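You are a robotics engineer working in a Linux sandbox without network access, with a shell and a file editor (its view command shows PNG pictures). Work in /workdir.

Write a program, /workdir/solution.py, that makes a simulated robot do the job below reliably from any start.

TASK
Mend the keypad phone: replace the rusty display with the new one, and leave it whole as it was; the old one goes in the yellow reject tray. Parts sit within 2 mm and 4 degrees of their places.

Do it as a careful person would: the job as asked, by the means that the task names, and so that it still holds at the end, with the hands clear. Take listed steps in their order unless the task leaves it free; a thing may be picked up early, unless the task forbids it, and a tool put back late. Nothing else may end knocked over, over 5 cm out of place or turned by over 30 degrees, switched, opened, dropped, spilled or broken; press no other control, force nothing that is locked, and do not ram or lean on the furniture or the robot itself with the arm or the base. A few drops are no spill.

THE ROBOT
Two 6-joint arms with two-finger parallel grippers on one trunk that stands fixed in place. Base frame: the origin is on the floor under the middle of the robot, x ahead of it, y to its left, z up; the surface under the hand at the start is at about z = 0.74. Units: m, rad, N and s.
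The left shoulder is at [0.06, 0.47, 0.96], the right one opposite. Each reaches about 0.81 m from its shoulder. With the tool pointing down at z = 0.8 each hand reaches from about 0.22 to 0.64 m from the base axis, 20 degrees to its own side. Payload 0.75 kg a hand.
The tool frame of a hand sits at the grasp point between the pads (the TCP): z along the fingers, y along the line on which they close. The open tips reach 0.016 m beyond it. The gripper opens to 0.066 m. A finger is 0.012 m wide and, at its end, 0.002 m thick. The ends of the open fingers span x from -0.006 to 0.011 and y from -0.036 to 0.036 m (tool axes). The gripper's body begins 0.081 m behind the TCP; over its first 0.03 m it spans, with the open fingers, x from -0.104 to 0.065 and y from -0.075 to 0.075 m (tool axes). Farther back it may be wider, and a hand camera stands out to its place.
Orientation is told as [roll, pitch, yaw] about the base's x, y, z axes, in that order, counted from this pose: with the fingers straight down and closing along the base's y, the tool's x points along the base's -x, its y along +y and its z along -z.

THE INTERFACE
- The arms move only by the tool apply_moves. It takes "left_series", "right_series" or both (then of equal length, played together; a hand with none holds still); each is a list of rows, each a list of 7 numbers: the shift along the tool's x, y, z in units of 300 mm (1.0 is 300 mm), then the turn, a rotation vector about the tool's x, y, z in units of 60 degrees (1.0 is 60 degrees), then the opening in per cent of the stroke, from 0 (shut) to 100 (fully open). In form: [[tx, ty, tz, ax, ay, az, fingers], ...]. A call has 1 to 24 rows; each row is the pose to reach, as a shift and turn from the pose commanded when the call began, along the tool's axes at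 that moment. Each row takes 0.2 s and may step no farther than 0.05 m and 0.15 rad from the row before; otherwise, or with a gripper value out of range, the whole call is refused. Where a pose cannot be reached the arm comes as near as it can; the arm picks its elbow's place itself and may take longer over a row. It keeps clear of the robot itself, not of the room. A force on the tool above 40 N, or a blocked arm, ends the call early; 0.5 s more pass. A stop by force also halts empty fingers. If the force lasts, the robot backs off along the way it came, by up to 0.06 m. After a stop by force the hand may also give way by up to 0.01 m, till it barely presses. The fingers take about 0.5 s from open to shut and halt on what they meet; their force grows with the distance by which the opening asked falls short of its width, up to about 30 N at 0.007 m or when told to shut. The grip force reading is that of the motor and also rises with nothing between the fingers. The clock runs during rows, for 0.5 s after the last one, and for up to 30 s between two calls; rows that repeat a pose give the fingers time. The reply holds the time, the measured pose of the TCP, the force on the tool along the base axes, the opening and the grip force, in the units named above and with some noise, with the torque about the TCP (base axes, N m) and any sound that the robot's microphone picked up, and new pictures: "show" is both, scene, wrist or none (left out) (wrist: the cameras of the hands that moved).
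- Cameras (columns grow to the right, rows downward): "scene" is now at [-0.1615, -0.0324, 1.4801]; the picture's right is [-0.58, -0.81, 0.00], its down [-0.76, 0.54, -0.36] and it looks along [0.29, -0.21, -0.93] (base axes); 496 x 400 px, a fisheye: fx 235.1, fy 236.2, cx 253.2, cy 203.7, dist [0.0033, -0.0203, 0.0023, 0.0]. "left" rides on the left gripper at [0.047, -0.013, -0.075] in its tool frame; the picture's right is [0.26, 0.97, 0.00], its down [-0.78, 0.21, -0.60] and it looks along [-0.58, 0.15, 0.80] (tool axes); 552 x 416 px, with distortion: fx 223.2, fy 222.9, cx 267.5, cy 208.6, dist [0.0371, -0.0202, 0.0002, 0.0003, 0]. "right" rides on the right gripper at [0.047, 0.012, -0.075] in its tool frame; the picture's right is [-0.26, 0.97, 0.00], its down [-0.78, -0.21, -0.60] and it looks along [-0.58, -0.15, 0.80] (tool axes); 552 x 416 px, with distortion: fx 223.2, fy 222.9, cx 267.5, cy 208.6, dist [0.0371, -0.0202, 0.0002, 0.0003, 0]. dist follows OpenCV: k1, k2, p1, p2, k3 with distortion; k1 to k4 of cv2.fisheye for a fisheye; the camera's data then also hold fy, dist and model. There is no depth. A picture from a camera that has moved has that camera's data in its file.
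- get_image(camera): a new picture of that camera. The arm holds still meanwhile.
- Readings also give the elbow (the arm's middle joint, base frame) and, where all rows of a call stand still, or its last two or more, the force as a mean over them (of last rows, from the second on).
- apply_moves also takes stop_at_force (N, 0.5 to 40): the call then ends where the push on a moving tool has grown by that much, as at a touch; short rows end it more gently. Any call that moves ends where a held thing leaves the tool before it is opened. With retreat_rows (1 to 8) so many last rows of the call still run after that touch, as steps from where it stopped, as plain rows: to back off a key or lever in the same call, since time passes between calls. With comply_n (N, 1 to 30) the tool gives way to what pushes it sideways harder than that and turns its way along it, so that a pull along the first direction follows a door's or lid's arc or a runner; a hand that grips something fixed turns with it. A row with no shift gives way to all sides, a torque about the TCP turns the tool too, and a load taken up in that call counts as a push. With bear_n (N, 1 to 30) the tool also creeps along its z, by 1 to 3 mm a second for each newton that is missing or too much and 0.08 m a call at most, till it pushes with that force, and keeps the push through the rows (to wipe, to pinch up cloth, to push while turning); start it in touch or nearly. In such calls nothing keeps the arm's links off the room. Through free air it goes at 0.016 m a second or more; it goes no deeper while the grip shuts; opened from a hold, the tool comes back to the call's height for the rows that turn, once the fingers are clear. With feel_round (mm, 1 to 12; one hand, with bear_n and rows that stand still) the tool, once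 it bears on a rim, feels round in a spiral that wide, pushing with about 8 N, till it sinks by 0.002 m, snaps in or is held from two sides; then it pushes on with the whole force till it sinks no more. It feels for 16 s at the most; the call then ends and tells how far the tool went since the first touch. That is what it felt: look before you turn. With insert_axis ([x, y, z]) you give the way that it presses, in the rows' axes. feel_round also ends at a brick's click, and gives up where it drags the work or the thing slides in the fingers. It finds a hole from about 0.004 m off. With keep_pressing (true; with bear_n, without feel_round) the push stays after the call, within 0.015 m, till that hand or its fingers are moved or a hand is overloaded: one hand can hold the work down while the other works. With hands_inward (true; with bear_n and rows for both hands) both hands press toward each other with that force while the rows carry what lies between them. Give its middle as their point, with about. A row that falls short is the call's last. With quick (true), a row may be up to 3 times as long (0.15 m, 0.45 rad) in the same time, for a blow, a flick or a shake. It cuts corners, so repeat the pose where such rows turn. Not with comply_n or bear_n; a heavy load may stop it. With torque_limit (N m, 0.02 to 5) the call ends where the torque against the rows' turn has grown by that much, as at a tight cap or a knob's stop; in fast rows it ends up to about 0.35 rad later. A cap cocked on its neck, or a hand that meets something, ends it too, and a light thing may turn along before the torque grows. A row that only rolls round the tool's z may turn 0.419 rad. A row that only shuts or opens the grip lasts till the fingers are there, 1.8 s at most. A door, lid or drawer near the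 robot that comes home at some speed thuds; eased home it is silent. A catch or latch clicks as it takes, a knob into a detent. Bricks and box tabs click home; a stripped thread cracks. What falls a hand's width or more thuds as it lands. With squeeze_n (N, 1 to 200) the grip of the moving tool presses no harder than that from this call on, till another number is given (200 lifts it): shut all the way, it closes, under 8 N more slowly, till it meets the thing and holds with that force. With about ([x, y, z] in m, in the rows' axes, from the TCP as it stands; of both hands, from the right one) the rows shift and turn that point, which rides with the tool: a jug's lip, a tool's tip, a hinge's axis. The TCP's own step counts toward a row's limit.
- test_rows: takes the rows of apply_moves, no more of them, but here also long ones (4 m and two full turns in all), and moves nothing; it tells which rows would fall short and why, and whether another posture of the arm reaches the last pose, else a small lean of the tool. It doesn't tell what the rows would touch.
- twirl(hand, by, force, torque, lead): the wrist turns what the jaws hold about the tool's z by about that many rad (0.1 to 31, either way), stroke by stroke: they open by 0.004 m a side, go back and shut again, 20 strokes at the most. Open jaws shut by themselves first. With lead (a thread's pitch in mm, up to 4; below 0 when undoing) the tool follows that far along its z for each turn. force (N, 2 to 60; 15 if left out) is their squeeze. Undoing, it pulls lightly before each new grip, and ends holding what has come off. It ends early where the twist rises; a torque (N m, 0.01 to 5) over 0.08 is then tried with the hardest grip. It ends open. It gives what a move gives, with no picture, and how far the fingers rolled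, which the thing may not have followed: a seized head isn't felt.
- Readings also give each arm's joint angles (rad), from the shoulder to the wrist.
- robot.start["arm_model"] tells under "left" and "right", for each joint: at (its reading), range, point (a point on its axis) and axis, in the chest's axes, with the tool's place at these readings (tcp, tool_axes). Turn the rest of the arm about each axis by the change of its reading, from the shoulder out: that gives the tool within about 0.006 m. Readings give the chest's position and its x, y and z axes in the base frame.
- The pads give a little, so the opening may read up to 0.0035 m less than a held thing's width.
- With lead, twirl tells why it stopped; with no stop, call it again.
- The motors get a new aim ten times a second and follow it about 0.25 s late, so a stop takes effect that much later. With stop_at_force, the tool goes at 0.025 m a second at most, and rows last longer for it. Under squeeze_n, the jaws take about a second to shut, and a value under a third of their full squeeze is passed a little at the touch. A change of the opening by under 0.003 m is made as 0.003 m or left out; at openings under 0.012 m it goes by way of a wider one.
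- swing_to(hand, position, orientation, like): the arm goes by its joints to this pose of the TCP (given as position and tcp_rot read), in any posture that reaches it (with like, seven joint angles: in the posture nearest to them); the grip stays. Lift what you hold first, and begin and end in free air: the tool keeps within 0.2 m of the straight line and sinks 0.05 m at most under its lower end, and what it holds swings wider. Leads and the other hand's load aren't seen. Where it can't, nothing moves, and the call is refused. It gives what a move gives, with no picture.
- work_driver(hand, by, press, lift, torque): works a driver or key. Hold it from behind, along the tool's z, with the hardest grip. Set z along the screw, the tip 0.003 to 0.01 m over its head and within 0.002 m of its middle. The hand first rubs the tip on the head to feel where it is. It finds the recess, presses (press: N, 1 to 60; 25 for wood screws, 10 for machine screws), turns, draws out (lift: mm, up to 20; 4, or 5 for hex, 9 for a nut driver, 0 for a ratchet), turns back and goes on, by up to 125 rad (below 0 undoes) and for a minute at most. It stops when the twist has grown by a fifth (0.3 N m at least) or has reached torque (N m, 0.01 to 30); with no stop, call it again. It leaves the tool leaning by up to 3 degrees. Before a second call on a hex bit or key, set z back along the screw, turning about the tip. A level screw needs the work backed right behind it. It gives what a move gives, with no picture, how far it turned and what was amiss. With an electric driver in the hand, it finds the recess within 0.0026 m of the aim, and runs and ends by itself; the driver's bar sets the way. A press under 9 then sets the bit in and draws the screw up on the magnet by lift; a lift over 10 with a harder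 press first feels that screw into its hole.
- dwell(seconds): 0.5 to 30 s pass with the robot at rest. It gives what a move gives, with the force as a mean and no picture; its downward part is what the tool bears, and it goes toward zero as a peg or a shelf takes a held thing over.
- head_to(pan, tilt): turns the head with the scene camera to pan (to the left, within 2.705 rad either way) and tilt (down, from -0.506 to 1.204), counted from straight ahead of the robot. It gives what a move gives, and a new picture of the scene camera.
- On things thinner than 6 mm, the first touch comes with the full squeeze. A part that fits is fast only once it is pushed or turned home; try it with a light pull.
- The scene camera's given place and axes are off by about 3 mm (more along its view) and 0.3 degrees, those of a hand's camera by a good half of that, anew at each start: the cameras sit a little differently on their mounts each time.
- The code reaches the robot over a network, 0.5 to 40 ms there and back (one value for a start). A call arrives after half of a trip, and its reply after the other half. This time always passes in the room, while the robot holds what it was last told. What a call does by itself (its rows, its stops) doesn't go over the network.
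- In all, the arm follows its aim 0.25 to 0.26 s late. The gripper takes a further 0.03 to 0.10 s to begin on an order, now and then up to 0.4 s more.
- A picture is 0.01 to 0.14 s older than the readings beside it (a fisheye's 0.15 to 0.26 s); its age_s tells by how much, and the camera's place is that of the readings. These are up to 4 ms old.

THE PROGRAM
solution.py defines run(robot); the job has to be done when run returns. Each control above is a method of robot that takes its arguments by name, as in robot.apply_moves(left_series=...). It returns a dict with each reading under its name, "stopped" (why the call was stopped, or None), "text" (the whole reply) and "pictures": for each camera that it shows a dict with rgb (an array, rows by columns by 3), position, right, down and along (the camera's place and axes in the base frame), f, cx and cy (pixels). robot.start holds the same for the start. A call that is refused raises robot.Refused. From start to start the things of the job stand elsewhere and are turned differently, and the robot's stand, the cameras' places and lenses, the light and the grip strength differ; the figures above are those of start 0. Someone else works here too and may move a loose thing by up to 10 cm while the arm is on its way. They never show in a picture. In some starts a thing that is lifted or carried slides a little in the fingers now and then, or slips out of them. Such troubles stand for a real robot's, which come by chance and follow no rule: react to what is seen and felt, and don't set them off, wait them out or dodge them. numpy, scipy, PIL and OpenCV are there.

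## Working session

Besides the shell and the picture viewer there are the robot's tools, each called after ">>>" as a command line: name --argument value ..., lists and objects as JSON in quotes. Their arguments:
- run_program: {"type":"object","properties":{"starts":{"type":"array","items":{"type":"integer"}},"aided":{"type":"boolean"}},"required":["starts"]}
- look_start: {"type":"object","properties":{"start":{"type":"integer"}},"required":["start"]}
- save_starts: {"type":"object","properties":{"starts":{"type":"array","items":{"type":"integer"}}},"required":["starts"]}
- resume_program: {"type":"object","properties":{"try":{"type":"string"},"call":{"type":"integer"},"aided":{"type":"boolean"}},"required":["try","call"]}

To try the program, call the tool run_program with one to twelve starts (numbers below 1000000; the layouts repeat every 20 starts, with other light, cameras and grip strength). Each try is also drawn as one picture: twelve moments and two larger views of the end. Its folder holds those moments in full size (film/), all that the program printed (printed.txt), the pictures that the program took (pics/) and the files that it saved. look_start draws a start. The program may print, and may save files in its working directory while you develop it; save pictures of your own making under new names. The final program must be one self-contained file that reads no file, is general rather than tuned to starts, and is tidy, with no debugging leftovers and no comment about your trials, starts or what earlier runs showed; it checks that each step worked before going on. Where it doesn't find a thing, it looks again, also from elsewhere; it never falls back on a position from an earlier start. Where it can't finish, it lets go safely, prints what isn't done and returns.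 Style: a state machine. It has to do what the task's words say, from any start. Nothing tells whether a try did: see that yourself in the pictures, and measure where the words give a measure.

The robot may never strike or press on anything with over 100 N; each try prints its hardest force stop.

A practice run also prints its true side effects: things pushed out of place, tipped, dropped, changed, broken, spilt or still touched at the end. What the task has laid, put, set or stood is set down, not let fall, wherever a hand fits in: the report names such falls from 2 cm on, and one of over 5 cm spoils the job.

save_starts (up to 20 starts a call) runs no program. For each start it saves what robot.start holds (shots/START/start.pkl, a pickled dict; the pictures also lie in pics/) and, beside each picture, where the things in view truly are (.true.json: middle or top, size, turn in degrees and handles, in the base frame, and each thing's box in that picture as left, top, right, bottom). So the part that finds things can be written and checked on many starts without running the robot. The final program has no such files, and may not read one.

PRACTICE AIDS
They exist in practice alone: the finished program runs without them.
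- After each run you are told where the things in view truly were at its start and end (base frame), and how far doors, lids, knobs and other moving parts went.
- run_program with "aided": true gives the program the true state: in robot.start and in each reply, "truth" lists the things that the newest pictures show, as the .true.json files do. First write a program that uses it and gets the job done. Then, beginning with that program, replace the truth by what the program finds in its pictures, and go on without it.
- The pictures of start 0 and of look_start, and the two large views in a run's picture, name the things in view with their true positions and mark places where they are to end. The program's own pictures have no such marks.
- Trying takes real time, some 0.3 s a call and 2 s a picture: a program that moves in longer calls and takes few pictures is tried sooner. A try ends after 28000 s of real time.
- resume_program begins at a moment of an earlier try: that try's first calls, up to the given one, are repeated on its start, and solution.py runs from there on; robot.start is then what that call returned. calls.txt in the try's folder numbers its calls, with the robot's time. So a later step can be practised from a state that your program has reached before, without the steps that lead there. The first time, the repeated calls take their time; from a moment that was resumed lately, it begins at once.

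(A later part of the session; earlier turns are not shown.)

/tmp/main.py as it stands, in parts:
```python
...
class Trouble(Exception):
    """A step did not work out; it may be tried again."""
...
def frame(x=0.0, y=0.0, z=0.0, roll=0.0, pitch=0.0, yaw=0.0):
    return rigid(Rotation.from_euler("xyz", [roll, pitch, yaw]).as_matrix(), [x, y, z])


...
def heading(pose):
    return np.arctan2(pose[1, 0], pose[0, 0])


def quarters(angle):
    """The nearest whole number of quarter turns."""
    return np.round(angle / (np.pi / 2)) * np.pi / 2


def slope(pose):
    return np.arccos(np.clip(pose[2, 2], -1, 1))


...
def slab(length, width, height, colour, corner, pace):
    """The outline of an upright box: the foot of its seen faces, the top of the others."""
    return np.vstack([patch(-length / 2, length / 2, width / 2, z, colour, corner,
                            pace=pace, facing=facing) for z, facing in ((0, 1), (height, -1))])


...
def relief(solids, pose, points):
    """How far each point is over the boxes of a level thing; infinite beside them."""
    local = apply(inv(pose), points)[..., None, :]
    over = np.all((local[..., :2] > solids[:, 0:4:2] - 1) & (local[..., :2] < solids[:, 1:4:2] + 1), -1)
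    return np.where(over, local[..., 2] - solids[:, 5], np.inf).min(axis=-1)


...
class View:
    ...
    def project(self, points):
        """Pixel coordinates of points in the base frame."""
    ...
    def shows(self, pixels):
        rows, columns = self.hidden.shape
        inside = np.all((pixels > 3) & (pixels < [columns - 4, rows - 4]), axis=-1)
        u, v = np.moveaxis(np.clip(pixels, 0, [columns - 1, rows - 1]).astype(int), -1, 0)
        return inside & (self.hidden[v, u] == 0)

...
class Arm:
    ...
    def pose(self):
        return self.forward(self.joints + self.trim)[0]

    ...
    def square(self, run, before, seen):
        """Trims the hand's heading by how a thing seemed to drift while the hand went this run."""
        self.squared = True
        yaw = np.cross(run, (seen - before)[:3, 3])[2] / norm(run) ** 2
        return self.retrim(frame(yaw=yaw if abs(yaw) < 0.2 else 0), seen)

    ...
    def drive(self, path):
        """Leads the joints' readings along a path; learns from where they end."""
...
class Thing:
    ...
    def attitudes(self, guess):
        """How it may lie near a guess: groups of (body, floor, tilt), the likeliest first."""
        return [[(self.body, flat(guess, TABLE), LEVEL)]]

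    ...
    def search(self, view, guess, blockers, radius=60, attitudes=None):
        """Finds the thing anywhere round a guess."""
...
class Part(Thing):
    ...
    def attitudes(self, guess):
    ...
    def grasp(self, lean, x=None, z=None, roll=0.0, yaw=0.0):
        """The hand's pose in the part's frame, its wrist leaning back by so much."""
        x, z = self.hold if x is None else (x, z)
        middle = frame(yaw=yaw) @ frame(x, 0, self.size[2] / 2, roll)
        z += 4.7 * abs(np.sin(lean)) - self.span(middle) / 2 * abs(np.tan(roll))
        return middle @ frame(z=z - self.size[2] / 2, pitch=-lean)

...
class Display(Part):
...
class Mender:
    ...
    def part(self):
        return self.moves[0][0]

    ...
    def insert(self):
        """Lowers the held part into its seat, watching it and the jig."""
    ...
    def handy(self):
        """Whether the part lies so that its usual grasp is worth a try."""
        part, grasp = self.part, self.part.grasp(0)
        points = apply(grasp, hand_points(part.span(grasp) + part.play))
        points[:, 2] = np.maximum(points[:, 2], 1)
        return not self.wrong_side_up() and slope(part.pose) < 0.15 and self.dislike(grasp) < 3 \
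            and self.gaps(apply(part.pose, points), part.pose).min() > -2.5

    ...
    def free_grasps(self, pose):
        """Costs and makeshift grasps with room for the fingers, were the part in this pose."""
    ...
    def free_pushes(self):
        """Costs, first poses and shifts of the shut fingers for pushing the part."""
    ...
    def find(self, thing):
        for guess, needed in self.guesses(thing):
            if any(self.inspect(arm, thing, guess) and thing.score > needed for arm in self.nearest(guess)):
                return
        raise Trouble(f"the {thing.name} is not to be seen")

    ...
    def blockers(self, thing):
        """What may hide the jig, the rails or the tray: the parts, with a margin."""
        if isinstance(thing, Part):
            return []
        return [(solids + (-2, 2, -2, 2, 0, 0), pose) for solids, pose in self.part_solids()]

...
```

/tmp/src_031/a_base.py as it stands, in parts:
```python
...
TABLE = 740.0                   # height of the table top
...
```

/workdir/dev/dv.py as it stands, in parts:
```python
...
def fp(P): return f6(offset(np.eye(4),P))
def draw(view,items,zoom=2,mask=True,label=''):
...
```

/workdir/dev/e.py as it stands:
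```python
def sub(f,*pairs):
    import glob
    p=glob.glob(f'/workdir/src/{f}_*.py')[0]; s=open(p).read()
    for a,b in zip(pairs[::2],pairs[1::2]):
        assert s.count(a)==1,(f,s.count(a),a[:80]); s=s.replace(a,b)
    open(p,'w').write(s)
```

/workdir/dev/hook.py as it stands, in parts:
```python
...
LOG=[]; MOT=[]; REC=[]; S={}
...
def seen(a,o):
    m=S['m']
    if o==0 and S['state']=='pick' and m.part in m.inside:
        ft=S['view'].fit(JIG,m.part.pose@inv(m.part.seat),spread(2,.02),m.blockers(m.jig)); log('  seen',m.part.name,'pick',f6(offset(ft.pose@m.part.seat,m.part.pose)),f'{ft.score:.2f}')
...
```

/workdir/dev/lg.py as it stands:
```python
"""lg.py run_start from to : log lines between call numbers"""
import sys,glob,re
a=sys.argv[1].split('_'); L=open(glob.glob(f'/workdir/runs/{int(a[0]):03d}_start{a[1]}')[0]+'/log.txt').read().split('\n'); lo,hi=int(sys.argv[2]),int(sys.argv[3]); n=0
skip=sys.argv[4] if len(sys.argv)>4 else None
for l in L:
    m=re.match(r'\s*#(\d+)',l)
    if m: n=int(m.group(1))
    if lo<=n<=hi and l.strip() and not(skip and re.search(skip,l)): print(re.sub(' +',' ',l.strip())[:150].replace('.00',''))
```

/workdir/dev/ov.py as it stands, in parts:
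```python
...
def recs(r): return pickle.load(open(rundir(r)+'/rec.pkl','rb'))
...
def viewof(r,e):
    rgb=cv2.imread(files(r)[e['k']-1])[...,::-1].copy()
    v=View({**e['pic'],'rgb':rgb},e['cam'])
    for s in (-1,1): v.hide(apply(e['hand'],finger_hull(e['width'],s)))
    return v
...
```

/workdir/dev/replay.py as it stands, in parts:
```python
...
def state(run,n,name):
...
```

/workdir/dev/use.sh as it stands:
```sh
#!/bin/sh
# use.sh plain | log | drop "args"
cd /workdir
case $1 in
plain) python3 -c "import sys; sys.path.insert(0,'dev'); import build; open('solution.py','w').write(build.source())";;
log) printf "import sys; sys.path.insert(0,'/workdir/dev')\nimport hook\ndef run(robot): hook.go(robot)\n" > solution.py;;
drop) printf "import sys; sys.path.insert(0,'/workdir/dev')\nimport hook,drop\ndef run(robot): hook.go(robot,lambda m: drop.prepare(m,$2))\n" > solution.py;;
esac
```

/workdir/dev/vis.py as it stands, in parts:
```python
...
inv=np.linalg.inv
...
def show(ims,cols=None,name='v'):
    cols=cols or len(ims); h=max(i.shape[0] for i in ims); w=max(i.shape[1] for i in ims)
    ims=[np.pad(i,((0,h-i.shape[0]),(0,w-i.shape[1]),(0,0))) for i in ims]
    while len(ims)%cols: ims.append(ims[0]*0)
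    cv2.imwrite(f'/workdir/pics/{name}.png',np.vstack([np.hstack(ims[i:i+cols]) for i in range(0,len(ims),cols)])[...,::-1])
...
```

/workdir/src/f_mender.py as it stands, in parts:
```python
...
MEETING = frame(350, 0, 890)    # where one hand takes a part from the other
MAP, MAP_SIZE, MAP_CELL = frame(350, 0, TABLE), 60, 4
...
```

```bash
cd /workdir/dev; cp -r ../src /tmp/src_034; python3 - <<'E'
from e import sub
sub('b','[slab(150, 250, 4, GREY, 10, 4)]','[slab(150, 250, 4, GREY, 10, 3.3)]','[slab(90, 110, 22, YELLOW, 10, 3)]','[slab(90, 110, 22, YELLOW, 10, 2)]')
sub('d','''        """Gives the motors these aims, one a row."""
''','''        """Gives the motors these aims, one a row."""
        steps = int(np.abs(aims[0] - self.aim).max() / 0.035)
        aims = [*np.linspace(self.aim, aims[0], steps + 2)[1:-1], *aims]
''','''        self.drive(path)
''','''        self.drive(path)
        if norm((pose - self.pose)[:3, 3]) > 20:
            raise Trouble(f"something holds the {self.side} arm back")
''')
sub('e','''        edges[:, 2] = 0.4 - np.minimum(relief(self.body.solids, LEVEL, edges), 0)
''','''        pads = edges + np.multiply.outer((-3, 0, 3), (1, 1, 0) - across)[:, None]
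        edges[:, 2] = 0.4 - np.minimum(relief(self.body.solids, LEVEL, pads).min(axis=0), 0)
''','''        angles = (-1.25, -0.85, -0.45, 0.45, 0.85, 1.25)
''','''        angles = np.outer((-1, 1), (0.45, 0.85, 1.25, 1.55)).ravel()
''')
sub('f','MEETING = frame(350, 0, 890) ','MEETING = frame(350, 0, 930) ','TRIES = 12 ','TRIES = 20 ',
'''        held = MEETING @ frame(roll=-giver.sign * np.pi / 2)
''','''        held = MEETING @ frame(roll=(np.arcsin(inv(grip)[1, 2] * square[1, 1] + inv(grip)[0, 2] * square[1, 0]) - giver.sign * np.pi) / 2)
''',
'''        ways = [(self.tray, goal) for goal in goals if self.place is self.tray]
''','''        ways = [(self.tray, goal) for goal in goals if self.place is self.tray and not self.tray.lost]
''',
'''(way @ part.pose[:3, 2] > 0) - part.overturned''','''3 * ((way @ part.pose[:3, 2] > 0) != part.overturned)''',
'''                cost += 0.3 * abs(heading(hand)) + norm(grasp[:2, 3]) / 30
''','''                cost += 0.3 * abs(heading(hand)) + 0.15 * abs(heading(grasp)) + norm(grasp[:2, 3]) / 30
''',
'''            yield from self.scan(thing, *last[:2, 3])
''','''            for aside in ((0, 0, 0), (0, 100, -50), (0, -100, -50), (-60, 0, -50)):
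                yield from self.scan(thing, *last[:2, 3], aside)
''',
'''            if len(tried) < 5 and all(norm((pose - other)[:2, 3]) > 40 for other in tried):
                tried.append(pose)
                yield pose, SURE
        for x, y in product((380, 520), (-60, 120, -240, 280, -420)):
            yield from self.scan(thing, x, y)

    def scan(self, thing, x, y):
        """Searches a wide stretch of the table from high up."""
        stances = [frame(x - back, y, TABLE + 150, pitch=-back / 400) for back in (40, 80, 120)]
''','''            if len(tried) < 5 and self.at_work(pose) \\
                    and all(norm((pose - other)[:2, 3]) > 40 for other in tried):
                tried.append(pose)
                yield pose, SURE
        x, y = (WORK if self.jig.lost else self.jig.pose)[:2, 3]
        for ahead, aside in product((0, -110), (0, 150, -150, 280, -280)):
            yield from self.scan(thing, x + ahead, y + aside)

    def at_work(self, pose):
        """Whether a pose is in the work area round the jig; other people's things are beyond."""
        x, y = (pose - (WORK if self.jig.lost else self.jig.pose))[:2, 3]
        return x < 130 and abs(y) < 345

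    def scan(self, thing, x, y, aside=(0, 0, 0)):
        """Searches a wide stretch of the table from high up."""
        stances = [frame(*aside) @ frame(x - back, y, TABLE + 150, pitch=-back / 400)
                   for back in (40, 80, 120)]
''',
'''                if thing.search(view, frame(x, y, TABLE), self.blockers(thing), 140):
''','''                radius = 90 if any(aside) else 140
                if thing.search(view, frame(x, y, TABLE), self.blockers(thing), radius) \\
                        and self.at_work(thing.pose):
''',
'''            stances = (level @ frame(yaw=yaw) @ frame(pitch=-lean) @ thing.stance
''','''            aside = frame(*70 * guess[:2, 2] * (slope(guess) > 1))
            stances = (aside @ level @ frame(yaw=yaw) @ frame(pitch=-lean) @ thing.stance
''',
'''MAP, MAP_SIZE''','''WORK = frame(400, -100, TABLE)  # the middle of the work area, till the jig is found
MAP, MAP_SIZE''','thing.attitudes(frame(400, -100))','thing.attitudes(WORK)')
E
cat dv.py; cat /tmp/tray.py; cat replay.py
```

```text
"""dev helpers in mm on top of the built program"""
import sys,pickle,glob,json; sys.path.insert(0,'/workdir/dev')
import build; M=build.module(); from main import *
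from vis import show, plot
np.set_printoptions(precision=2,suppress=True,linewidth=200)
def f6(v): return '['+' '.join(f'{x:.2f}' for x in v[:3])+' | '+' '.join(f'{x*1000:.0f}' for x in v[3:])+']'
def fp(P): return f6(offset(np.eye(4),P))
def draw(view,items,zoom=2,mask=True,label=''):
    im=view.picture['rgb'].copy()
    if mask: im[view.hidden>0]=im[view.hidden>0]*.6+np.array([0,40,60])
    im=cv2.resize(im,None,fx=zoom,fy=zoom,interpolation=cv2.INTER_CUBIC)
    for body,pose,blockers in items:
        e=view.visible(body,pose,blockers)
        if not len(e): continue
        px=view.project(apply(pose,e[:,:3])); fo,n,w=view.seek(e,pose,2); ok=(np.abs(((px-fo)*n).sum(1))<1)&(w>0)
        for p,o in zip(px,ok): cv2.circle(im,tuple(np.rint(((p+.5)*zoom-.5)*8).astype(int)),8,(0,255,0) if o else (255,0,255),-1,cv2.LINE_AA,3)
    if label: cv2.putText(im,label,(4,14),0,.5,(255,255,0),1,cv2.LINE_AA)
    return im
class Fake:
    Refused=RuntimeError
    def __init__(s,n): s.start=pickle.load(open(f'/workdir/shots/{n}/start.pkl','rb'))
import sys; sys.path.insert(0,'/workdir/dev')
from ov import *
R=recs('34_14'); ims=[]
for n in (416,422):
    e=[e for e in R if e['n']==n and e['name']=='reject tray'][0]; v=viewof('34_14',e); t=Thing('t',TRAY)
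    hs=t.hints(v,t.attitudes(e['pose'])[0],110,t.cell,3)
    fits=[v.fit(TRAY,p,t.doubt,e['blockers'],10) for p in [h[1] for h in hs]+[frame(301,84,738,yaw=.05)]]
    for h,f in zip(hs+[hs[0]],fits): print(n,fp(h[1]),'->',fp(f.pose),f'{f.score:.2f} {f.count} {f.firm:.2f}')
    ims.append(draw(v,[(TRAY,fits[-1].pose,e['blockers'])],1.5))
show(ims,2)
"""rebuilds the planner's state at a recorded moment"""
from hook import *
import ov
def state(run,n,name):
    R=[e for e in ov.recs(run) if e['n']<=n and e['ok']]; m=Mender(Fake(int(run.split('_')[1])%20)); S['m']=m; S['r']=Rob(m.robot); m.arm=m.arms[R[-1]['side']=='left']
    for t in (m.jig,m.rails,m.tray,*m.parts):
        for e in R:
            if e['name']==t.name:
                t.pose,t.score,t.cov=e['pose'],e['score'],e['cov']; t.sighting=inv(e['cam'])@e['pose']
                if isinstance(t,Part): t.body=t.faces[len(e['body'].edges)!=len(t.faces[0].edges)]
    part=[p for p in m.parts if p.name==name][0]
    part.handled=True; m.moves=m.moves[[p for p,_ in m.moves].index(part):]
    m.inside={p for p in m.parts[:5] if p is not part and (p.pose is None or norm((p.pose-m.jig.pose)[:2,3])<30)}
    return m
if __name__=='__main__':
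    for a in sys.argv[1:]:
        run,n,name=a.split(':'); m=state(run,int(n),name); t=time.time(); LOG.clear()
        e=[e for e in ov.recs(run) if e['n']<=int(n) and e['name']==name][-1]; m.part.search(ov.viewof(run,e),e['pose'],[])
        print(a,'^'*m.part.overturned,f'{m.part.score:.2f}',f6(offset(m.jig.pose,m.part.pose)),'handy',m.handy()); LOG.clear(); m.free_grasps(m.part.pose); m.free_pushes(); print('\n'.join(LOG),f'{time.time()-t:.1f}s')Traceback (most recent call last):
  File "<stdin>", line 18, in <module>
  File "/workdir/dev/e.py", line 5, in sub
    assert s.count(a)==1,(f,s.count(a),a[:80]); s=s.replace(a,b)
           ^^^^^^^^^^^^^
AssertionError: ('f', 2, 'MAP, MAP_SIZE')
```

```bash
cd /workdir/dev; python3 - <<'E'
from e import sub
sub('f','MEETING = frame(350, 0, 890) ','MEETING = frame(350, 0, 930) ','TRIES = 12 ','TRIES = 20 ',
'''        square = frame(yaw=quarters(heading(grip)))
        held = MEETING @ frame(roll=-giver.sign * np.pi / 2)
''','''        hand = frame(yaw=quarters(heading(grip))) @ inv(grip)
        held = MEETING @ frame(roll=(np.arcsin(hand[1, 2]) - giver.sign * np.pi) / 2)
''','''giver.pose, giver.waiting,
                   held @ square @ inv(grip))''','''giver.pose, giver.waiting, held @ hand)''',
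'''        taken = (square @ inv(grip))[0, 3]
        beside = 0 if abs(taken) > 18 else taken - np.copysign(18, taken)
''','''        beside = 0 if abs(hand[0, 3]) > 18 else hand[0, 3] - np.copysign(18, hand[0, 3])
''',
'''        ways = [(self.tray, goal) for goal in goals if self.place is self.tray]
''','''        ways = [(self.tray, goal) for goal in goals if self.place is self.tray and not self.tray.lost]
''',
'''(way @ part.pose[:3, 2] > 0) - part.overturned''','''3 * ((way @ part.pose[:3, 2] > 0) != part.overturned)''',
'''                cost += 0.3 * abs(heading(hand)) + norm(grasp[:2, 3]) / 30
''','''                cost += 0.3 * abs(heading(hand)) + 0.15 * abs(heading(grasp)) + norm(grasp[:2, 3]) / 30
''',
'''            yield from self.scan(thing, *last[:2, 3])
''','''            for aside in ((0, 0, 0), (0, 100, -50), (0, -100, -50), (-60, 0, -50)):
                yield from self.scan(thing, *last[:2, 3], aside)
''',
'''            if len(tried) < 5 and all(norm((pose - other)[:2, 3]) > 40 for other in tried):
                tried.append(pose)
                yield pose, SURE
        for x, y in product((380, 520), (-60, 120, -240, 280, -420)):
            yield from self.scan(thing, x, y)

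    def scan(self, thing, x, y):
        """Searches a wide stretch of the table from high up."""
        stances = [frame(x - back, y, TABLE + 150, pitch=-back / 400) for back in (40, 80, 120)]
''','''            if len(tried) < 5 and self.at_work(pose) \\
                    and all(norm((pose - other)[:2, 3]) > 40 for other in tried):
                tried.append(pose)
                yield pose, SURE
        x, y = (WORK if self.jig.lost else self.jig.pose)[:2, 3]
        for ahead, aside in product((0, -110), (0, 150, -150, 280, -280)):
            yield from self.scan(thing, x + ahead, y + aside)

    def at_work(self, pose):
        """Whether a pose is in the work area round the jig; other people's things are beyond."""
        x, y = (pose - (WORK if self.jig.lost else self.jig.pose))[:2, 3]
        return x < 130 and abs(y) < 345

    def scan(self, thing, x, y, aside=(0, 0, 0)):
        """Searches a wide stretch of the table from high up."""
        stances = [frame(*aside) @ frame(x - back, y, TABLE + 150, pitch=-back / 400)
                   for back in (40, 80, 120)]
''',
'''                if thing.search(view, frame(x, y, TABLE), self.blockers(thing), 140):
''','''                radius = 90 if any(aside) else 140
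                if thing.search(view, frame(x, y, TABLE), self.blockers(thing), radius) \\
                        and self.at_work(thing.pose):
''',
'''            stances = (level @ frame(yaw=yaw) @ frame(pitch=-lean) @ thing.stance
''','''            aside = frame(*70 * guess[:2, 2] * (slope(guess) > 1))
            stances = (aside @ level @ frame(yaw=yaw) @ frame(pitch=-lean) @ thing.stance
''',
'''MAP, MAP_SIZE, MAP_CELL = ''','''WORK = frame(400, -100, TABLE)  # the middle of the work area, till the jig is found
MAP, MAP_SIZE, MAP_CELL = ''','thing.attitudes(frame(400, -100))','thing.attitudes(WORK)',
'''    def find(self, thing):
''','''    def find(self, thing):
        last = thing.pose
''','''        raise Trouble(f"the {thing.name} is not to be seen")''','''        thing.pose, thing.score = last, 0.0
        raise Trouble(f"the {thing.name} is not to be seen")''')
E
cd ..; python3 dev/lg.py 34_12 470 540 | grep -v '^move' | cut -c1-150 | awk '!s[$1]++' | head -40; python3 dev/ov.py x 34_12:480 34_12:485 34_12:520 34_12:524 34_12:528 34_12:532 -p
```

```text
#470 new display NO 0/0 n0 T[364 -62] z740 y9 t90
#474 new display NO 0/0 n0 T[364 -62] z740 y9 t90
#480 new display NO 0/0 n0 T[364 -62] z740 y9 t90
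#484 new display^ ok 0.74/76/0.5 n2 [536.62 326.90 770.91 | 27 17 -1556] T[364 -62] z740 y9 t90
#486 new display NO 0/0 n0 T[364 -62] z740 y9 t90
#491 new display NO 0/0 n0
#494 new display NO 0/0 n0 T[364 -62] z740 y9 t90
#498 new display NO 0/0 n0 T[364 -62] z740 y9 t90
#502 new display NO 0/0 n0 T[364 -62] z740 y9 t90
#506 new display NO 0/0 n0 T[364 -62] z740 y9 t90
#510 new display^ ok 0.82/76/0.7 n2 [517.74 329.15 769.56 | 45 26 1590] T[364 -62] z740 y9 t90
#512 new display NO 0/0 n0 T[364 -62] z740 y9 t90
#516 new display NO 0/0 n0
#518 new display NO 0/0 n0 T[364 -62] z740 y9 t90
#522 new display NO 0/0 n0 T[364 -62] z740 y9 t90
#526 new display NO 0/0 n0
#530 new display^ ok 0.78/76/0.7 n3 [512.91 327.91 769.84 | 40 33 1588]
#532 new display NO 0/0 n0
#536 new display NO 0/0 n0
PRINT new display to jig: the new display is not to be seen
-- release
open 45.0 -> 44.8 [481.39 -420.35 890.48 | 1 -105 3] f [2. 0.3 0.8]
#539 == look new display > jig
```

View /workdir/pics/v.png

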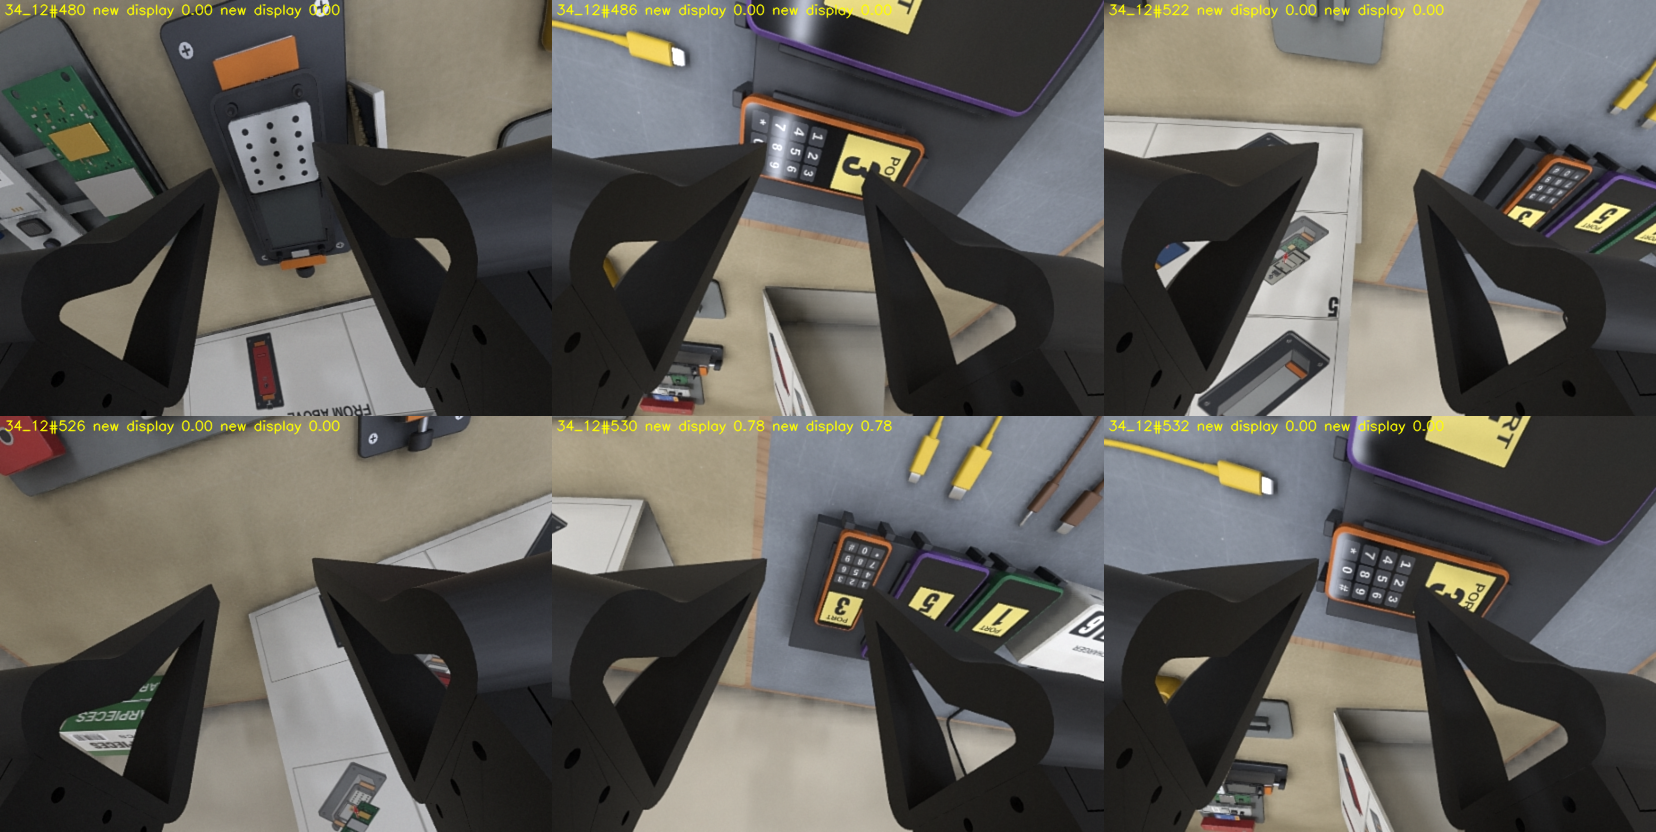

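```bash
cd /workdir; cat > /tmp/st.py <<'E'
import sys,time; sys.path.insert(0,'/workdir/dev')
from ov import *
R=recs('34_12'); ims=[]; seen=set()
for e in R:
    if 455<e['n']<720 and e['n'] not in seen and e['name']=='new display':
        seen.add(e['n']); v=viewof('34_12',e); px=v.project([364,-62,759])
        d=v.pose[:3,3]-[364,-62,759]
        if not v.shows(px) or abs(d[1])<50 or abs(d[1])>200: continue
        t=Display('n',False); t.handled=True; t0=time.time()
        ok=t.search(v,frame(380,-70,740),[],90)
        print(e['n'],d.round(),ok,t.overturned,f'{t.score:.2f}',ok and fp(t.pose),f'{time.time()-t0:.1f}')
        im=draw(v,[(t.body,t.pose,[])] if ok else [],3,False); u,w=(px*3).astype(int); ims.append(cv2.copyMakeBorder(im,200,200,200,200,0)[w:w+400,u:u+400])
        if len(ims)>=4: break
show(ims,4)
E
python3 /tmp/st.py
```

```text
494 [ 259. -144.  140.] False False 0.00 False 4.9
502 [-77. 171. 217.] True False 0.86 [368.56 -65.00 757.57 | -1549 -99 95] 5.0
506 [ -75. -165.  218.] False False 0.00 False 4.7
565 [ 273. -145.  129.] False False 0.00 False 5.2
```

View /workdir/pics/v.png

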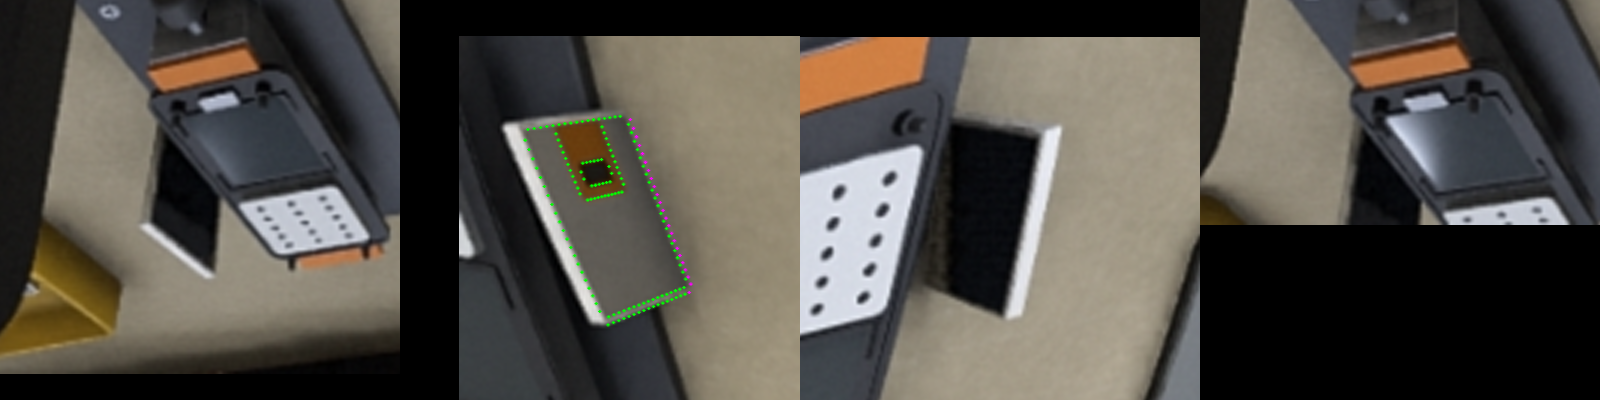

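```bash
cd /workdir; cat > /tmp/st2.py <<'E'
import sys,time; sys.path.insert(0,'/workdir/dev')
from replay import *
m=state('34_12',460,'new display'); m.inside=set(); p=m.part
p.pose=frame(364,-60,759,-1.57,0,.157); p.body=p.faces[0]; p.score=.9
print(m.handy()); LOG.clear(); m.free_grasps(p.pose); r=m.free_pushes(); print('\n'.join(LOG))
for c,g,s in sorted(r,key=lambda e:e[0])[:3]: print(c,fp(p.pose@g),s)
E
python3 /tmp/st2.py
```

```text
False
  grasps 0
  pushes 336 7.6 [-0.00 -12.01 -12.01 | 1566 123 -123] [-8. 51.  0.] 8.1 [-0.00 -12.01 -12.01 | 1538 -73 -317] [-8. 51.  0.]
7.629358473439038 [365.88 -71.87 771.00 | -0 -0 -0] [-8.13 51.36  0.  ]
8.129358473439039 [365.88 -71.87 771.00 | -0 -250 -0] [-8.13 51.36  0.  ]
8.229358473439039 [365.88 -71.87 771.00 | 300 -0 -0] [-8.13 51.36  0.  ]
```

```bash
cd /workdir; dev/use.sh drop "seed=3"; cat solution.py
```

```text
import sys; sys.path.insert(0,'/workdir/dev')
import hook,drop
def run(robot): hook.go(robot,lambda m: drop.prepare(m,seed=3))
```

>>> run_program --starts '[1,3,9,12,14,19]' --aided true

```text
start 1: the program ran to its end; ended at 1926 s after 1621 calls; force stops 0; side effects: none; picture: runs/035_start1/film.png
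truly, at the start (base frame, m): new display middle [0.517, 0.182, 0.757], turned -116.0 degrees; front shell middle [0.485, -0.06, 0.771], turned -90.0 degrees; battery cover middle [0.485, -0.06, 0.778], turned -90.0 degrees; rejects top [0.419, 0.047, 0.744], turned -173.0 degrees; yellow reject tray middle [0.419, 0.047, 0.751], turned -173.0 degrees; parts board middle [0.517, 0.182, 0.747], turned -115.0 degrees; parts board middle [0.455, -0.26, 0.747], turned -90.0 degrees; yellow lead middle [0.389, 0.425, 0.742]
truly, at the end (base frame, m): new display middle [0.506, -0.06, 0.771], turned -90.0 degrees; phone board middle [0.485, -0.06, 0.775], turned -90.0 degrees; blue battery middle [0.455, -0.298, 0.758], turned -86.0 degrees; front shell middle [0.485, -0.06, 0.771], turned -90.0 degrees; inner chassis middle [0.485, -0.06, 0.777], turned -90.0 degrees; battery cover middle [0.447, -0.349, 0.763], turned -88.0 degrees; rusty display middle [0.422, 0.043, 0.746], turned -173.0 degrees; rejects top [0.422, 0.047, 0.744], turned -173.0 degrees; yellow lead middle [0.389, 0.425, 0.742]; parts board middle [0.454, -0.275, 0.747], turned -87.0 degrees; parts board middle [0.517, 0.182, 0.747], turned -115.0 degrees; orange keypad phone middle [0.646, 0.378, 0.772], turned -90.0 degrees; purple phone middle [0.667, 0.466, 0.772], turned -90.0 degrees; yellow reject tray middle [0.422, 0.047, 0.751], turned -173.0 degrees; green phone middle [0.664, 0.554, 0.772], turned -90.0 degrees

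start 3: the program ran to its end; ended at 1231 s after 1087 calls; force stops 0; side effects: none; picture: runs/035_start3/film.png
truly, at the start (base frame, m): new display middle [0.445, 0.033, 0.757], turned -121.0 degrees; front shell middle [0.385, -0.16, 0.771], turned -90.0 degrees; battery cover middle [0.385, -0.16, 0.778], turned -90.0 degrees; rejects top [0.305, 0.03, 0.744], turned -87.0 degrees; yellow reject tray middle [0.305, 0.03, 0.751], turned -87.0 degrees; parts board middle [0.445, 0.033, 0.747], turned -120.0 degrees; parts board middle [0.355, -0.36, 0.747], turned -90.0 degrees; leaflet middle [0.66, -0.118, 0.873], turned -83.0 degrees; yellow small plug middle [0.431, 0.304, 0.744], turned -90.0 degrees; orange keypad phone middle [0.546, 0.278, 0.772], turned -90.0 degrees; yellow lead middle [0.289, 0.325, 0.742]; yellow wide plug middle [0.431, 0.346, 0.744], turned -90.0 degrees; purple phone middle [0.567, 0.366, 0.772], turned -90.0 degrees
truly, at the end (base frame, m): front shell middle [0.385, -0.16, 0.771], turned -90.0 degrees; battery cover middle [0.385, -0.16, 0.778], turned -90.0 degrees; rusty display middle [0.305, 0.03, 0.746], turned -87.0 degrees; rejects top [0.306, 0.03, 0.744], turned -87.0 degrees; parts board middle [0.355, -0.375, 0.747], turned -90.0 degrees; yellow lead middle [0.289, 0.325, 0.742]; yellow wide plug middle [0.431, 0.346, 0.744], turned -90.0 degrees; yellow small plug middle [0.431, 0.304, 0.744], turned -90.0 degrees; purple phone middle [0.567, 0.366, 0.772], turned -90.0 degrees; green phone middle [0.564, 0.454, 0.772], turned -90.0 degrees; orange keypad phone middle [0.546, 0.278, 0.772], turned -90.0 degrees; yellow reject tray middle [0.306, 0.03, 0.751], turned -87.0 degrees

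start 9: the program ran to its end; ended at 2453 s after 3189 calls; force stops 0; side effects: none; picture: runs/035_start9/film.png
truly, at the start (base frame, m): new display middle [0.493, 0.017, 0.757], turned -75.0 degrees; front shell middle [0.435, -0.21, 0.771], turned -90.0 degrees; battery cover middle [0.435, -0.21, 0.778], turned -90.0 degrees; rejects top [0.355, -0.02, 0.744], turned -87.0 degrees; yellow reject tray middle [0.355, -0.02, 0.751], turned -87.0 degrees; parts board middle [0.405, -0.41, 0.747], turned -90.0 degrees; parts board middle [0.493, 0.017, 0.747], turned -74.0 degrees; leaflet middle [0.673, -0.197, 0.873], turned -91.0 degrees; yellow lead middle [0.339, 0.275, 0.742]; orange keypad phone middle [0.596, 0.228, 0.772], turned -90.0 degrees; brown pin plug middle [0.485, 0.372, 0.744], turned -90.0 degrees; purple phone middle [0.617, 0.316, 0.772], turned -90.0 degrees
truly, at the end (base frame, m): new display middle [0.456, -0.209, 0.771], turned -91.0 degrees; blue battery middle [0.419, -0.209, 0.782], turned -90.0 degrees; front shell middle [0.435, -0.209, 0.771], turned -91.0 degrees; inner chassis middle [0.435, -0.209, 0.779], turned -90.0 degrees; battery cover middle [0.41, -0.505, 0.763], turned -88.0 degrees; rusty display middle [0.359, -0.018, 0.746], turned -87.0 degrees; rejects top [0.359, -0.02, 0.744], turned -87.0 degrees; parts board middle [0.407, -0.422, 0.747], turned -88.0 degrees; yellow lead middle [0.339, 0.275, 0.742]; green phone middle [0.614, 0.404, 0.772], turned -90.0 degrees; purple phone middle [0.617, 0.316, 0.772], turned -90.0 degrees; orange keypad phone middle [0.596, 0.228, 0.772], turned -90.0 degrees; leaflet middle [0.673, -0.197, 0.873], turned -91.0 degrees; yellow reject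 tray middle [0.359, -0.02, 0.751], turned -87.0 degrees

start 12: the program ran to its end; ended at 1044 s after 946 calls; force stops 0; side effects: none; picture: runs/035_start12/film.png
truly, at the start (base frame, m): new display middle [0.426, 0.072, 0.757], turned -83.0 degrees; front shell middle [0.385, -0.11, 0.771], turned -90.0 degrees; battery cover middle [0.385, -0.11, 0.778], turned -90.0 degrees; rejects top [0.305, 0.08, 0.744], turned -87.0 degrees; yellow reject tray middle [0.305, 0.08, 0.751], turned -87.0 degrees; parts board middle [0.426, 0.072, 0.747], turned -82.0 degrees; parts board middle [0.355, -0.31, 0.747], turned -90.0 degrees; leaflet middle [0.652, -0.067, 0.873], turned -79.0 degrees; yellow small plug middle [0.431, 0.354, 0.744], turned -90.0 degrees; orange keypad phone middle [0.546, 0.328, 0.772], turned -90.0 degrees; yellow lead middle [0.289, 0.375, 0.742]; yellow wide plug middle [0.431, 0.396, 0.744], turned -90.0 degrees
truly, at the end (base frame, m): new display middle [0.406, -0.11, 0.771], turned -90.0 degrees; front shell middle [0.385, -0.11, 0.771], turned -90.0 degrees; battery cover middle [0.385, -0.11, 0.778], turned -89.0 degrees; rusty display middle [0.309, 0.079, 0.746], turned -86.0 degrees; rejects top [0.305, 0.08, 0.744], turned -87.0 degrees; yellow lead middle [0.289, 0.375, 0.742]; parts board middle [0.342, -0.319, 0.747], turned -84.0 degrees; orange keypad phone middle [0.546, 0.328, 0.772], turned -90.0 degrees; purple phone middle [0.567, 0.416, 0.772], turned -90.0 degrees; green phone middle [0.564, 0.504, 0.772], turned -90.0 degrees; yellow reject tray middle [0.305, 0.08, 0.751], turned -87.0 degrees; parts board middle [0.426, 0.072, 0.747], turned -82.0 degrees

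start 14: the program ran to its end; ended at 1443 s after 1409 calls; force stops 0; side effects: none; picture: runs/035_start14/film.png
truly, at the start (base frame, m): new display middle [0.431, 0.076, 0.757], turned -97.0 degrees; front shell middle [0.385, -0.11, 0.771], turned -90.0 degrees; battery cover middle [0.385, -0.11, 0.778], turned -90.0 degrees; rejects top [0.305, 0.08, 0.744], turned -87.0 degrees; yellow reject tray middle [0.305, 0.08, 0.751], turned -87.0 degrees; parts board middle [0.431, 0.076, 0.747], turned -96.0 degrees; parts board middle [0.355, -0.31, 0.747], turned -90.0 degrees; leaflet middle [0.643, -0.088, 0.873], turned -95.0 degrees; yellow small plug middle [0.431, 0.354, 0.744], turned -90.0 degrees; orange keypad phone middle [0.546, 0.328, 0.772], turned -90.0 degrees; yellow lead middle [0.289, 0.375, 0.742]; yellow wide plug middle [0.431, 0.396, 0.744], turned -90.0 degrees
truly, at the end (base frame, m): blue battery middle [0.369, -0.11, 0.781], turned -91.0 degrees; front shell middle [0.385, -0.11, 0.771], turned -90.0 degrees; inner chassis middle [0.385, -0.11, 0.777], turned -90.0 degrees; battery cover middle [0.385, -0.11, 0.778], turned -90.0 degrees; rusty display middle [0.31, 0.08, 0.746], turned 93.0 degrees; rejects top [0.305, 0.079, 0.744], turned -87.0 degrees; yellow lead middle [0.289, 0.375, 0.742]; parts board middle [0.354, -0.318, 0.747], turned -90.0 degrees; orange keypad phone middle [0.546, 0.328, 0.772], turned -90.0 degrees; purple phone middle [0.567, 0.416, 0.772], turned -90.0 degrees; green phone middle [0.564, 0.504, 0.772], turned -90.0 degrees; yellow reject tray middle [0.305, 0.079, 0.751], turned -87.0 degrees; parts board middle [0.431, 0.076, 0.747], turned -96.0 degrees

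start 19: the program ran to its end; ended at 1052 s after 966 calls; force stops 0; side effects: none; picture: runs/035_start19/film.png
truly, at the start (base frame, m): new display middle [0.478, 0.092, 0.757], turned -130.0 degrees; front shell middle [0.385, -0.11, 0.771], turned -90.0 degrees; battery cover middle [0.385, -0.11, 0.778], turned -90.0 degrees; rejects top [0.305, 0.08, 0.744], turned -87.0 degrees; parts board middle [0.355, -0.31, 0.747], turned -90.0 degrees; yellow reject tray middle [0.305, 0.08, 0.751], turned -87.0 degrees; parts board middle [0.478, 0.092, 0.747], turned -129.0 degrees; leaflet middle [0.688, -0.134, 0.873], turned -84.0 degrees; yellow small plug middle [0.431, 0.354, 0.744], turned -90.0 degrees; yellow lead middle [0.289, 0.375, 0.742]; orange keypad phone middle [0.546, 0.328, 0.772], turned -90.0 degrees; yellow wide plug middle [0.43, 0.396, 0.744], turned -90.0 degrees
truly, at the end (base frame, m): new display middle [0.406, -0.11, 0.771], turned -90.0 degrees; front shell middle [0.385, -0.11, 0.771], turned -90.0 degrees; battery cover middle [0.385, -0.11, 0.778], turned -90.0 degrees; rusty display middle [0.308, 0.081, 0.746], turned 1.0 degrees; rejects top [0.309, 0.081, 0.744], turned -87.0 degrees; yellow lead middle [0.289, 0.375, 0.742]; parts board middle [0.356, -0.321, 0.747], turned -89.0 degrees; orange keypad phone middle [0.546, 0.328, 0.772], turned -90.0 degrees; purple phone middle [0.567, 0.416, 0.772], turned -90.0 degrees; green phone middle [0.564, 0.504, 0.772], turned -90.0 degrees; yellow reject tray middle [0.309, 0.081, 0.751], turned -87.0 degrees; parts board middle [0.478, 0.092, 0.747], turned -129.0 degrees
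```

```bash
cd /workdir; python3 dev/sm.py 35
```

```text
035_1  cov:L[d-50 t1 z6]NL bat:L[d-56 t12 z0]SL cha:L[d-38 t41 z0^]NS<fingers did not close on it>#244STL(thud)<SLIP>#286LL boa:L[d-39 t16 z0]NNSL rus:L[d19 t0 z0]L new:LI[d36 t0 z0]I<jig is not where it was>#647L<SLIP>#652SLIg boa:I[d-76 t9 z0]NNIg cha:SLI[d-85 t20 z0]SLIgP bat:SLSLSLSLSLSLSLSLSLSLSLSLSLSLSLSLSLSLSLSL END#1618 !!
035_3  cov:L[d-65 t9 z7]SLL bat:L[d-72 t30 z0]S<fingers do not get round it>#128SL cha:L[d-46 t12 z0]NL boa:L[d-29 t13 z0]NS<fingers do not get round it>#306SL<rails is not where it was>#331LL rus:L[d61 t0 z0]SL new:LI[d8 t7 z29]Ig boa:I[d-85 t27 z0]NNNIg cha:I[d-7 t8 z30]IgP bat:I[d-112 t0 z15]Ig cov:I[d-36 t148 z0]STLLIgP END#1084 
035_9  cov:L[d-13 t166 z0^]STLLL<SLIP>#152SL<SLIP>#175SL bat:L[d-180 t0 z15]L cha:L[d-59 t1 z6]NL boa:L[d-51 t17 z0]NSL rus:L[d41 t0 z0]<fingers do not get round it>#472<fingers do not get round it>#484SL new:I[d19 t0 z30]Ig boa:I[d-16 t0 z37]Ig cha:I[d-52 t8 z0]NIgP bat:I[d-61 t0 z0]SLIg cov:I[d-9 t51 z0 NO]NSLIgggg<it does not sink into its seat>#1152LIgggg<it does not sink into its seat>#1399LIgggg<it does not sink into its seat>#1650LIgggg<it does not sink into its seat>#1938LIgggg<it does not sink into its seat>#2263LIgggg<it does not sink into its seat>#2562LIgggg<it does not sink into its seat>#2881LIgggg<it does not sink into its seat>#3168L END#3186 !
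035_12  cov:L[d-207 t0 z15]L bat:L[d-141 t0 z15]L cha:L[d-68 t20 z0]NSLL boa:L[d-10 t2 z33]L rus:L[d148 t0 z22]L new:LI[d89 t0 z0]Ig boa:I[d-58 t2 z6]NSLIg cha:I[d-43 t14 z0]NIgP bat:I[d-67 t11 z0]SLIg cov:I[d-60 t2 z6]NIgP END#943 
035_14  cov:L[d-13 t153 z0^]STLL bat:L[d-90 t0 z15]L cha:L[d-27 t13 z0]NL boa:L[d-41 t15 z0]NSL rus:L[d28 t180 z0^]L new:LI[d53 t15 z0]SLIgg boa:I[d-17 t14 z0]NSLIg cha:I[d-51 t12 z0]NIggP bat:I[d-42 t167 z0^]STLIgg cov:I[d-62 t1 z6]NIgP END#1406 
035_19  cov:L[d-26 t168 z0^]STLL bat:L[d-118 t0 z15]L cha:L[d-0 t0 z34]L boa:L[d-66 t10 z0]NSL rus:L[d45 t180 z0^]L new:LI[d44 t15 z0]SLIg boa:I[d-29 t14 z0]NSLIg cha:SL<SLIP>#668I[d-9 t6 z31]IgP bat:I[d-3 t4 z38]Ig cov:I[d-1 t16 z26]SLIgP END#963 
```

```bash
cd /workdir; grep -n "== " runs/035_start1/log.txt | grep battery | sed -n '12,26p' | cut -c1-60 | tr '\n' ';'; echo; n=$(grep "== look battery > jig" runs/035_start1/log.txt | sed -n 3p | cut -c2-5); python3 dev/lg.py 35_1 $n $((n+36)) '^(steer|move)' | cut -c1-200
```

```text
1428:#1037 == salvage battery > jig;1432:#1038 == rescue battery > jig;1449:#1053 == put_aside battery > jig;1451:#1053 == lay battery > jig;1468:#1066 == look battery > jig;1471:#1068 == salvage battery > jig;1475:#1069 == rescue battery > jig;1492:#1084 == put_aside battery > jig;1494:#1084 == lay battery > jig;1511:#1097 == look battery > jig;1514:#1099 == salvage battery > jig;1518:#1100 == rescue battery > jig;1535:#1115 == put_aside battery > jig;1537:#1115 == lay battery > jig;1553:#1127 == look battery > jig;
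#1097 == look battery > jig
move [0.51 -0.08 -0.08 | -4 -3 -3] f [ 3.4 1. -1.7]
#1099 battery ok 0.97/118/0.9 n5 [453.63 -299.17 753.80 | 15 -4 33] T[ 456 -298] z755 y4 t0
#1099 == salvage battery > jig
#1100 rails ok 1/110/0.9 n1 [453.35 -276.45 740.50 | -1 -8 18]
#1100 cover ok 1/143/0.9 n1 [443.53 -349.74 754.28 | 16 -5 -8] T[ 447 -349] z755 y2 t0
grasps 20 1.5 b6.7 [0 9 -1.50 | -0 -0 -1571] 1.5 b6.7 [-0 -9 -1.50 | -0 -0 -1571]
#1100 == rescue battery > jig
open 61000000000001 -> 60.7 [439.43 -297.51 806.45 | -4 0 27] f [ 1.2 0.8 -0.3]
move [0.48 1.64 0.14 | 2 -2 2] f [-1.1 -0.3 1.2]
#1103 battery ok 0.92/118/0.8 n1 [453.58 -298.87 753.37 | -42 -10 26] T[ 456 -298] z755 y4 t0
move [-0.11 0.26 -0.64 | 0 1 1] f [-1.4 0. 1.1]
#1105 battery ok 0.86/118/0.7 n1 [453.56 -298.41 754.05 | -68 -6 23] T[ 456 -298] z755 y4 t0
move [-1.25 -0.59 -1.32 | 1 3 3] f [-3. -0.9 1.2]
#1107 battery ok 0.82/116/0.7 n1 [453.49 -298.07 754.13 | -77 -2 21] T[ 456 -298] z755 y4 t0
steer [-0.24 -0.20 -0.41 | 8 2 4] f [-2.6 -2. 1.6]
#1109 battery ok 0.82/114/0.7 n1 [453.24 -298.18 754.26 | -80 -0 20] T[ 456 -298] z755 y4 t0
steer [0.25 0.02 -0.52 | 12 -2 5] f [-0.8 -0.8 1.2]
#1111 battery ok 0.80/114/0.7 n1 [453.15 -298.20 754.33 | -82 1 20] T[ 456 -298] z755 y4 t0
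open 0 -> 51.8 [453.93 -288.75 752.04 | -48 -53 -1547] f [1.4 0.2 0.7]
#1113 battery ok 0.85/93/0.8 n5 [453.62 -297.55 754.66 | -81 11 25] T[ 456 -297] z755 y4 t1
-- lift
move [-0.62 1.01 -1.06 | -2 4 0] f [ 0. 0. -2.7]
move [-0.57 1.22 -0.32 | -2 0 -1] f [ 2.2 1.5 -2.1]
#1115 == put_aside battery > jig
aside rails [453.60 -297.44 755.51 | -1 -8 18]
#1115 == lay battery > jig
move [2.64 0.45 0.93 | 3 -7 -4] f [ 3.9 1.1 -1.9]
move [0.51 0.19 0.79 | -2 0 4] f [ 1. 1.5 -2.5]
#1118 battery ok 0.77/93/0.7 n1 [453.90 -298.06 799.16 | -0 1 22] T[ 456 -298] z798 y4 t5
#1118 rails ok 1/47/0.0 n1 [453.02 -276.46 741.05 | 1 -7 17]
-- touch_down
move [-0.45 0.75 -0.05 | -1 1 -2] f [ 1. -0.2 0.6]
steer [-0.44 0.45 -0.73 | -1 1 -4] f [0.1 1. 1.3]
steer [-0.24 -0.15 -0.32 | -1 1 -4] f [0.7 0.5 1.3]
steer [-0.69 -0.48 -0.42 | -3 4 -4] f [-0.5 0.6 1.3]
steer [-0.34 -0.16 -0.10 | -1 1 -4] f [ 0.9 0.4 -0.4]
steer [-0.54 -0.16 0.01 | -1 1 -4] f [1.1 0. 1.1]
steer [-0.44 -0.16 1.02 | -1 1 -4] f [0.9 0.4 5.7]
-- release
open 61000000000001 -> 60.7 [453.42 -289.02 753.32 | 23 2 -1563] f [ 0.3 0.3 -0.3]
move [0.46 0.46 0.29 | 0 2 0] f [-0.1 0. -2.1]
#1127 == look battery > jig
move [-0.45 0.31 -0.24 | 1 -1 3] f [ 2.2 0.6 -1.2]
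#1129 battery ok 0.97/118/0.9 n5 [453.48 -299.58 753.72 | 6 -9 18] T[ 455 -298] z755 y3 t0
#1129 == salvage battery > jig
#1130 rails ok 1/110/0.9 n1 [453.43 -276.34 740.49 | -1 -7 17]
#1130 cover ok 1/145/0.9 n1 [443.60 -349.66 754.25 | 15 -5 -8] T[ 447 -349] z755 y2 t0
grasps 20 1.5 b6.7 [0 9 -1.50 | -0 -0 -1571] 1.5 b6.7 [-0 -9 -1.50 | -0 -0 -1571]
#1130 == rescue battery > jig
open 61000000000001 -> 60.7 [438.45 -297.41 806.35 | 1 -1 16] f [ 1. 0.5 -0.6]
move [-0.20 1 -0.46 | -3 1 5] f [-2.4 -0.6 1. ]
#1133 battery ok 0.92/118/0.8 n1 [452.67 -299.38 753.49 | -46 -11 17] T[ 455 -298] z755 y3 t0
move [-0.62 -0.48 -0.13 | 3 -1 -1] f [-3.1 -1.1 1.2]
```

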